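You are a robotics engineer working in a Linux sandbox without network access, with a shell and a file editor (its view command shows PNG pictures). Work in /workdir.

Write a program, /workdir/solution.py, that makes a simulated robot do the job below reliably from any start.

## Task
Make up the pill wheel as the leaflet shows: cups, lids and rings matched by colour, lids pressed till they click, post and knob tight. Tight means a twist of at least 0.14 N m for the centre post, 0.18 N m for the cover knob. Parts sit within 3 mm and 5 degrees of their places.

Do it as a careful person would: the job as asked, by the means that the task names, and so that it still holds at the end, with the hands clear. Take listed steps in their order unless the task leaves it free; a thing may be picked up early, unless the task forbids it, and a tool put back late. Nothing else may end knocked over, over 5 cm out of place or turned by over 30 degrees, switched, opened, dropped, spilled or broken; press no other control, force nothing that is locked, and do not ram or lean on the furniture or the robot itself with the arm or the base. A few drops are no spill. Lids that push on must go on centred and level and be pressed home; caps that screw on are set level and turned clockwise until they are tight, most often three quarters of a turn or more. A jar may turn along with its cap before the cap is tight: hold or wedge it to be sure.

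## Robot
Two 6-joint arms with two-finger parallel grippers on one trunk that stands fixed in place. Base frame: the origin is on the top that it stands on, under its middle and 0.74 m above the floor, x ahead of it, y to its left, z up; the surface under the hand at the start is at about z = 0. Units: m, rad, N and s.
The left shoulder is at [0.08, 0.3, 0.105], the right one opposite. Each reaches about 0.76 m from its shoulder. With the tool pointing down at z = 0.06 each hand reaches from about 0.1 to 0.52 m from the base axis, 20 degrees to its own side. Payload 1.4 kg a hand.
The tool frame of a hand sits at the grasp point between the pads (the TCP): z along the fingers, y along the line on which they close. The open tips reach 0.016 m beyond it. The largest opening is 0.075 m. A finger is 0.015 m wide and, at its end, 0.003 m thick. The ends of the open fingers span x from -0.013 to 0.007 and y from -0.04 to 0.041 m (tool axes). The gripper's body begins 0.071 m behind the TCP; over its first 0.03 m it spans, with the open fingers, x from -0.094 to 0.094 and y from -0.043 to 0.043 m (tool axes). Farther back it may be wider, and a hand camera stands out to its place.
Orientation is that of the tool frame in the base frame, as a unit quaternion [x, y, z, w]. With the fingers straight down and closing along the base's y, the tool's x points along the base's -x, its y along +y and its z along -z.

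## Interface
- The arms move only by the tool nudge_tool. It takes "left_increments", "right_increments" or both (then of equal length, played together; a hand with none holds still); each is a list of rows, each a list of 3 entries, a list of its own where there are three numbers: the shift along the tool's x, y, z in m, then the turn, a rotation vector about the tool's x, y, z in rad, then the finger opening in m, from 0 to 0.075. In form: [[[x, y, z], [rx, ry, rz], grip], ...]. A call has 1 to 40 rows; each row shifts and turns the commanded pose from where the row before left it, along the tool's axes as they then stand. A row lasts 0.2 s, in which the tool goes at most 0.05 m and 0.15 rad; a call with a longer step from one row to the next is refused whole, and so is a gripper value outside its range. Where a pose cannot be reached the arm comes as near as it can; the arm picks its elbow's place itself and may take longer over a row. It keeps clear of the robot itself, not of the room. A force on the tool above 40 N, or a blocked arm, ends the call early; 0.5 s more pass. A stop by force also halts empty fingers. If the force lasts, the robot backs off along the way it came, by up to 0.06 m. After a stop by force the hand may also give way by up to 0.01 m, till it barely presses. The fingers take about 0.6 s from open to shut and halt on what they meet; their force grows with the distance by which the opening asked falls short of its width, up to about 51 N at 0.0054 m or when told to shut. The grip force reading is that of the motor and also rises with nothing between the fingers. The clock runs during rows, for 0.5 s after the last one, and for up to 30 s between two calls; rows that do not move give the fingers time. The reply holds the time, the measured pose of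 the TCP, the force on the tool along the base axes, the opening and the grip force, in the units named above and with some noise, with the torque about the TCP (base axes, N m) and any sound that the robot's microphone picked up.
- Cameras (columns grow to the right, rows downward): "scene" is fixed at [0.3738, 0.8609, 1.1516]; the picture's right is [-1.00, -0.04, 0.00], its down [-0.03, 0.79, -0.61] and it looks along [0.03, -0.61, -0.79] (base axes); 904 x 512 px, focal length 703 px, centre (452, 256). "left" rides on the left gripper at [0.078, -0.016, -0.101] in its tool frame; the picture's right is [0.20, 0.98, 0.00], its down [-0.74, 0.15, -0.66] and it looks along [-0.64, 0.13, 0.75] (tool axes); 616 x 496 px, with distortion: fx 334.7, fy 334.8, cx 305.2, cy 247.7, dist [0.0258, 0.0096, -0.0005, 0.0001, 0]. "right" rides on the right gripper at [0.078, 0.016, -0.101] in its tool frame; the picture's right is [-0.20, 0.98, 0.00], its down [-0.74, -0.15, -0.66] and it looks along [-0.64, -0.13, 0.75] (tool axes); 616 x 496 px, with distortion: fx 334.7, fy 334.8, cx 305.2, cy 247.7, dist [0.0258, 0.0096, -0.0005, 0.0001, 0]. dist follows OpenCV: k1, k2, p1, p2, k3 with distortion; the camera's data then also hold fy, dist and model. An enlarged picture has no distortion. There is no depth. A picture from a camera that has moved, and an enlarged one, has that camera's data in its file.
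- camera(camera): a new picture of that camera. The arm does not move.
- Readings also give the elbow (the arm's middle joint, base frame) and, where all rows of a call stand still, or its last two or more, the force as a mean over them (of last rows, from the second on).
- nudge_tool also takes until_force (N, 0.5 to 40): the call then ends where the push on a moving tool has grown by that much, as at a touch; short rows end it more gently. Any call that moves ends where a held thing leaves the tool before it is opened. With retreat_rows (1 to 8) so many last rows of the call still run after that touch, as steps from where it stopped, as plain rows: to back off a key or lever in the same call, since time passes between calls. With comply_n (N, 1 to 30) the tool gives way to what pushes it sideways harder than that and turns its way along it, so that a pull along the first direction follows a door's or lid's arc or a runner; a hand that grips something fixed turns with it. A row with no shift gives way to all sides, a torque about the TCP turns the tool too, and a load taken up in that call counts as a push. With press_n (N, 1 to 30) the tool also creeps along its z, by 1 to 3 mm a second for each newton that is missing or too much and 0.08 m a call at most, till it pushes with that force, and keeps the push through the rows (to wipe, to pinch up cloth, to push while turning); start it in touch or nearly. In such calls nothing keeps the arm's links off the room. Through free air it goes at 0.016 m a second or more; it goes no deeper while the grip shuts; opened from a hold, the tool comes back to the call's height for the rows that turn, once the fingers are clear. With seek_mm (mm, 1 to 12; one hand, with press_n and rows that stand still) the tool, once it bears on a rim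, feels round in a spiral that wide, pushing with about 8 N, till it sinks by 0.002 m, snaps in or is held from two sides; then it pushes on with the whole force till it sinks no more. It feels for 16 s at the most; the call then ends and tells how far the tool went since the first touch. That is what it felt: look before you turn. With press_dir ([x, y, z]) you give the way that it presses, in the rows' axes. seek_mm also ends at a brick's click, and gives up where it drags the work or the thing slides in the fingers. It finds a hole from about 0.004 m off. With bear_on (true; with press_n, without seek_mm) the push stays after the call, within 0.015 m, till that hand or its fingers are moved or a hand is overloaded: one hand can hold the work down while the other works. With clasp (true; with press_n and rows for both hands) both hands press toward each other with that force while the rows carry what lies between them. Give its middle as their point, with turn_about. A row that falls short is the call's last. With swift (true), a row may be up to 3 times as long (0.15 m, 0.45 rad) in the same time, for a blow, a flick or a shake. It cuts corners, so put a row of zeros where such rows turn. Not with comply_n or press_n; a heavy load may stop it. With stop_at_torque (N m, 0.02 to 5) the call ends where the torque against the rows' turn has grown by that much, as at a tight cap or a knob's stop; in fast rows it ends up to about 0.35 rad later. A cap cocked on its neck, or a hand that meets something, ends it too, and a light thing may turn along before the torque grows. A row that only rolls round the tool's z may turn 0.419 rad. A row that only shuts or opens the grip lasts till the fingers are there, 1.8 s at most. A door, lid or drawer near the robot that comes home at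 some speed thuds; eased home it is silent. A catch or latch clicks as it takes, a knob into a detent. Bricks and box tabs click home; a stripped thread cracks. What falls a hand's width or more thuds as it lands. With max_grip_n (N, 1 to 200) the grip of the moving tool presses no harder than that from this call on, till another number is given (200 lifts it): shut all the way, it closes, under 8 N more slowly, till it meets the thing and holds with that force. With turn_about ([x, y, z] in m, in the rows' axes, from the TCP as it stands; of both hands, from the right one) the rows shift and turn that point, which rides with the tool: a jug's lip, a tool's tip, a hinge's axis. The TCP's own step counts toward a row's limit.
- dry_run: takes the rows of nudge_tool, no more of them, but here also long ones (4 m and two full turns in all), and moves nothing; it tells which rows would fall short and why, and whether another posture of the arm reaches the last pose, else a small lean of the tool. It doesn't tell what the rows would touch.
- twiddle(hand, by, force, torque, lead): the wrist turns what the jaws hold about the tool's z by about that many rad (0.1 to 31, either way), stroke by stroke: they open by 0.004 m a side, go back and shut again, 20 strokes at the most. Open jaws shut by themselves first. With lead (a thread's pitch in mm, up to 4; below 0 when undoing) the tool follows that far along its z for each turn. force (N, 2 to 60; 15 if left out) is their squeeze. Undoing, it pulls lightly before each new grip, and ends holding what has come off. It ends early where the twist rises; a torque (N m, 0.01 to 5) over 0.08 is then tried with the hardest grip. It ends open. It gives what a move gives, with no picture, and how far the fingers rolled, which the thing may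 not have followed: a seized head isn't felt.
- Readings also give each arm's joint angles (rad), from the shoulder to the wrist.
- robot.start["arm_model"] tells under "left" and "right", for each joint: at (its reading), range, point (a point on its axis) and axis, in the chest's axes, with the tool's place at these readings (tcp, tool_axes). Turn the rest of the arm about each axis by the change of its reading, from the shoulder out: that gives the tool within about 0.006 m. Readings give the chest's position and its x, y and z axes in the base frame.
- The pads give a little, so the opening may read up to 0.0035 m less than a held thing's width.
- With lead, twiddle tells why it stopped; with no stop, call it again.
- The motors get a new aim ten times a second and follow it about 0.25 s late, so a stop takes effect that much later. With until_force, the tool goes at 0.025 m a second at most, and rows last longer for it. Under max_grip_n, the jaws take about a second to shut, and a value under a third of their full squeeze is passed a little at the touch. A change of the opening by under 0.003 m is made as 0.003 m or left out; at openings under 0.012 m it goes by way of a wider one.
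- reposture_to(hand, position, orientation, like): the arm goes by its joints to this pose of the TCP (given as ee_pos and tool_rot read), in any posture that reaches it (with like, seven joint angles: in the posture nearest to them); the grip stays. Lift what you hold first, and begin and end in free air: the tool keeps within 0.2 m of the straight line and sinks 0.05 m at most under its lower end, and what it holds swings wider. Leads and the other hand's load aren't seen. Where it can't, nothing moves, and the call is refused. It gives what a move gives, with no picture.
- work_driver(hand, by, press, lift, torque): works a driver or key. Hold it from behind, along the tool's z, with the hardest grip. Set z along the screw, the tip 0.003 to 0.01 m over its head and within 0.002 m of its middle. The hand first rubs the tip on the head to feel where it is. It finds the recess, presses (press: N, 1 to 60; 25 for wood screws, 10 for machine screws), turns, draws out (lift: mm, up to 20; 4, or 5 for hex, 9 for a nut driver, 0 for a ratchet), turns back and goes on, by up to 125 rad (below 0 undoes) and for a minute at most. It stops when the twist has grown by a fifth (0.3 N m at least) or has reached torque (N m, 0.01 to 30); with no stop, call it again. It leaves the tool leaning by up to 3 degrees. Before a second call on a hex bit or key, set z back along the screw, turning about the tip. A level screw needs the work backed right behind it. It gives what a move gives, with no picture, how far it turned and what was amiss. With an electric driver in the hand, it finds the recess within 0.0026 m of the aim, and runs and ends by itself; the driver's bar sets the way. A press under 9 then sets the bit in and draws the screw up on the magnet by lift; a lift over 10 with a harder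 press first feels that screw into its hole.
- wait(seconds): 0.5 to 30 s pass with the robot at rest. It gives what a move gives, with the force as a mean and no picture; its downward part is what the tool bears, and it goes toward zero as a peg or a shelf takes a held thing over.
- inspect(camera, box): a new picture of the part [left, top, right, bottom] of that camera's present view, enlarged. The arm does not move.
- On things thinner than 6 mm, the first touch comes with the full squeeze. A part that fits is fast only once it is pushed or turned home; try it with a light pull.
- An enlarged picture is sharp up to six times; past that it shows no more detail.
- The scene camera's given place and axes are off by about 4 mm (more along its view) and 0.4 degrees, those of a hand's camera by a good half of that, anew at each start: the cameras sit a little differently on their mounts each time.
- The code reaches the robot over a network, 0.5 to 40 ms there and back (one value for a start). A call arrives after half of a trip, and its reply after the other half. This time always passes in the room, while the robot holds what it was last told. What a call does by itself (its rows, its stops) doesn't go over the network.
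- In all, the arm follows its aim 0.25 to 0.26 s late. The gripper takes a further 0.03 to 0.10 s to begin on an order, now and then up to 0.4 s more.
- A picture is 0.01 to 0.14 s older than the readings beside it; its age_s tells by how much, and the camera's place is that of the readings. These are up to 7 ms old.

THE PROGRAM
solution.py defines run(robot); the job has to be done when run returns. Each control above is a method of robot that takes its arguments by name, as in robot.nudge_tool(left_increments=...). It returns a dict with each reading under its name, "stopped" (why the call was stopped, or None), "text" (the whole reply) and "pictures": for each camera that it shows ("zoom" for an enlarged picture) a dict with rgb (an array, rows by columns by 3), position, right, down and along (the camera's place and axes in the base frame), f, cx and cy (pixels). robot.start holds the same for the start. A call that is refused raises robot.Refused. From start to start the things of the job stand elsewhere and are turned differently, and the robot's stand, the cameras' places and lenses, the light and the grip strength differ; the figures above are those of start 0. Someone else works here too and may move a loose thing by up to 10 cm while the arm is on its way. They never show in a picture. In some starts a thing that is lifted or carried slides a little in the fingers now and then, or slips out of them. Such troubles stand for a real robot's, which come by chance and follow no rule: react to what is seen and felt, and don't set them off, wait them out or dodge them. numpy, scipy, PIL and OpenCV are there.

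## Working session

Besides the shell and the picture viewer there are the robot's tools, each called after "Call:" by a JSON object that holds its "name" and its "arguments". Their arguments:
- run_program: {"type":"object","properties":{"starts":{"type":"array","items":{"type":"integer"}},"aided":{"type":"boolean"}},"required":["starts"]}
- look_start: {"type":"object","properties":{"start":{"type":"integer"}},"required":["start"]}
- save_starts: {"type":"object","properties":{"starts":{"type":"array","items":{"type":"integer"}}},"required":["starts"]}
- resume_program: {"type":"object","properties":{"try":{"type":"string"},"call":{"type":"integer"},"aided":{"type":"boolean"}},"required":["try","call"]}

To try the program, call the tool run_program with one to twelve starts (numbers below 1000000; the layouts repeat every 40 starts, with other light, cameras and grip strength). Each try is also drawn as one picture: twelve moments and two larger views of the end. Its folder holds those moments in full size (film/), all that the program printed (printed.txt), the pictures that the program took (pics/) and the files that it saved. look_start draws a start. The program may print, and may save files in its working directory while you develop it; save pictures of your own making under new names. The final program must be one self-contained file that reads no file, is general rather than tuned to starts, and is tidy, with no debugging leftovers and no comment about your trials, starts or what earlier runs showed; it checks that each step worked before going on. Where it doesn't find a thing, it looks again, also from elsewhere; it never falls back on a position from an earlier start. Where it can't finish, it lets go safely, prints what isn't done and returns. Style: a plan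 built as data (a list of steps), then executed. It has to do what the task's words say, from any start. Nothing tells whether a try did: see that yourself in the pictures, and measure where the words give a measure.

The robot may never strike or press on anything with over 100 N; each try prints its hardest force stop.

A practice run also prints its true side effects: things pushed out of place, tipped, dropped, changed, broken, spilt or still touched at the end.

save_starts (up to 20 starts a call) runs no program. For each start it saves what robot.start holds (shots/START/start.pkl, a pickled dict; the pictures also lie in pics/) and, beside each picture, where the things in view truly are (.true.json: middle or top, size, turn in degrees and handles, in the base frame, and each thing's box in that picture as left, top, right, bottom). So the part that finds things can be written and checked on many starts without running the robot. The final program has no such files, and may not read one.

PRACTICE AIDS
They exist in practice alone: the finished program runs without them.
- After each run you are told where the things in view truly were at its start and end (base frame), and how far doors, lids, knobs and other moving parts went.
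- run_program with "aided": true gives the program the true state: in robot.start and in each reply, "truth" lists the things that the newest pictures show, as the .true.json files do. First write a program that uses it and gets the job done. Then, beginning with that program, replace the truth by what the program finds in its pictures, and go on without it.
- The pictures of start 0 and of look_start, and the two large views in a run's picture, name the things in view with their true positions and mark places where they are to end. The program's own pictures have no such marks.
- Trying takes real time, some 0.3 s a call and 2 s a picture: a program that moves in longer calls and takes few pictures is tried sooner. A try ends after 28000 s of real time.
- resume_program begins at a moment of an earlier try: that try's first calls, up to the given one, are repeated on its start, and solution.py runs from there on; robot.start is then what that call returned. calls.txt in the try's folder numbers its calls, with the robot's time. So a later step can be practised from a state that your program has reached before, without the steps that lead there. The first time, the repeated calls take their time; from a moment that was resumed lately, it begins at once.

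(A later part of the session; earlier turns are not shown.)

View /workdir/view/k073.png

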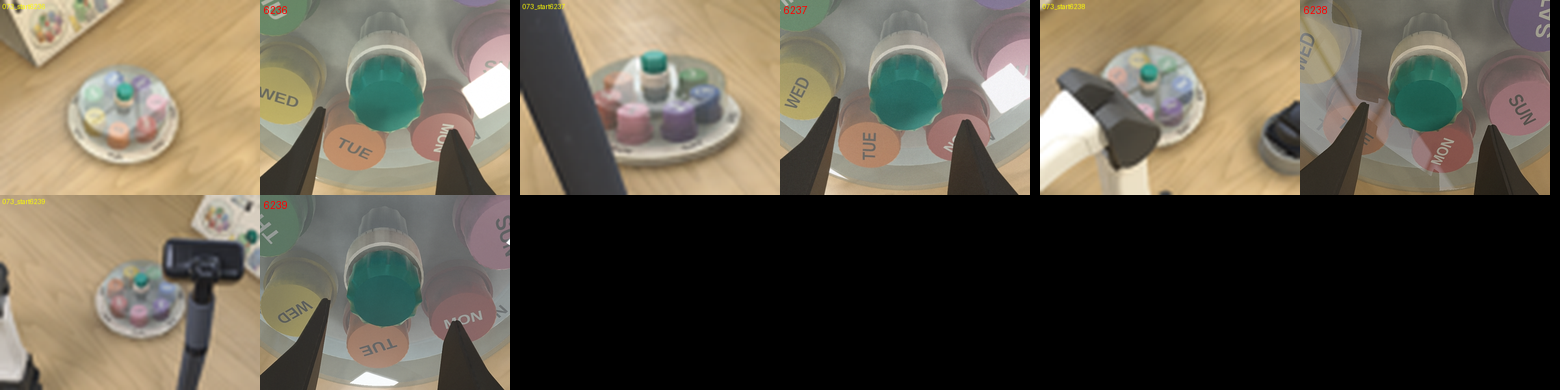

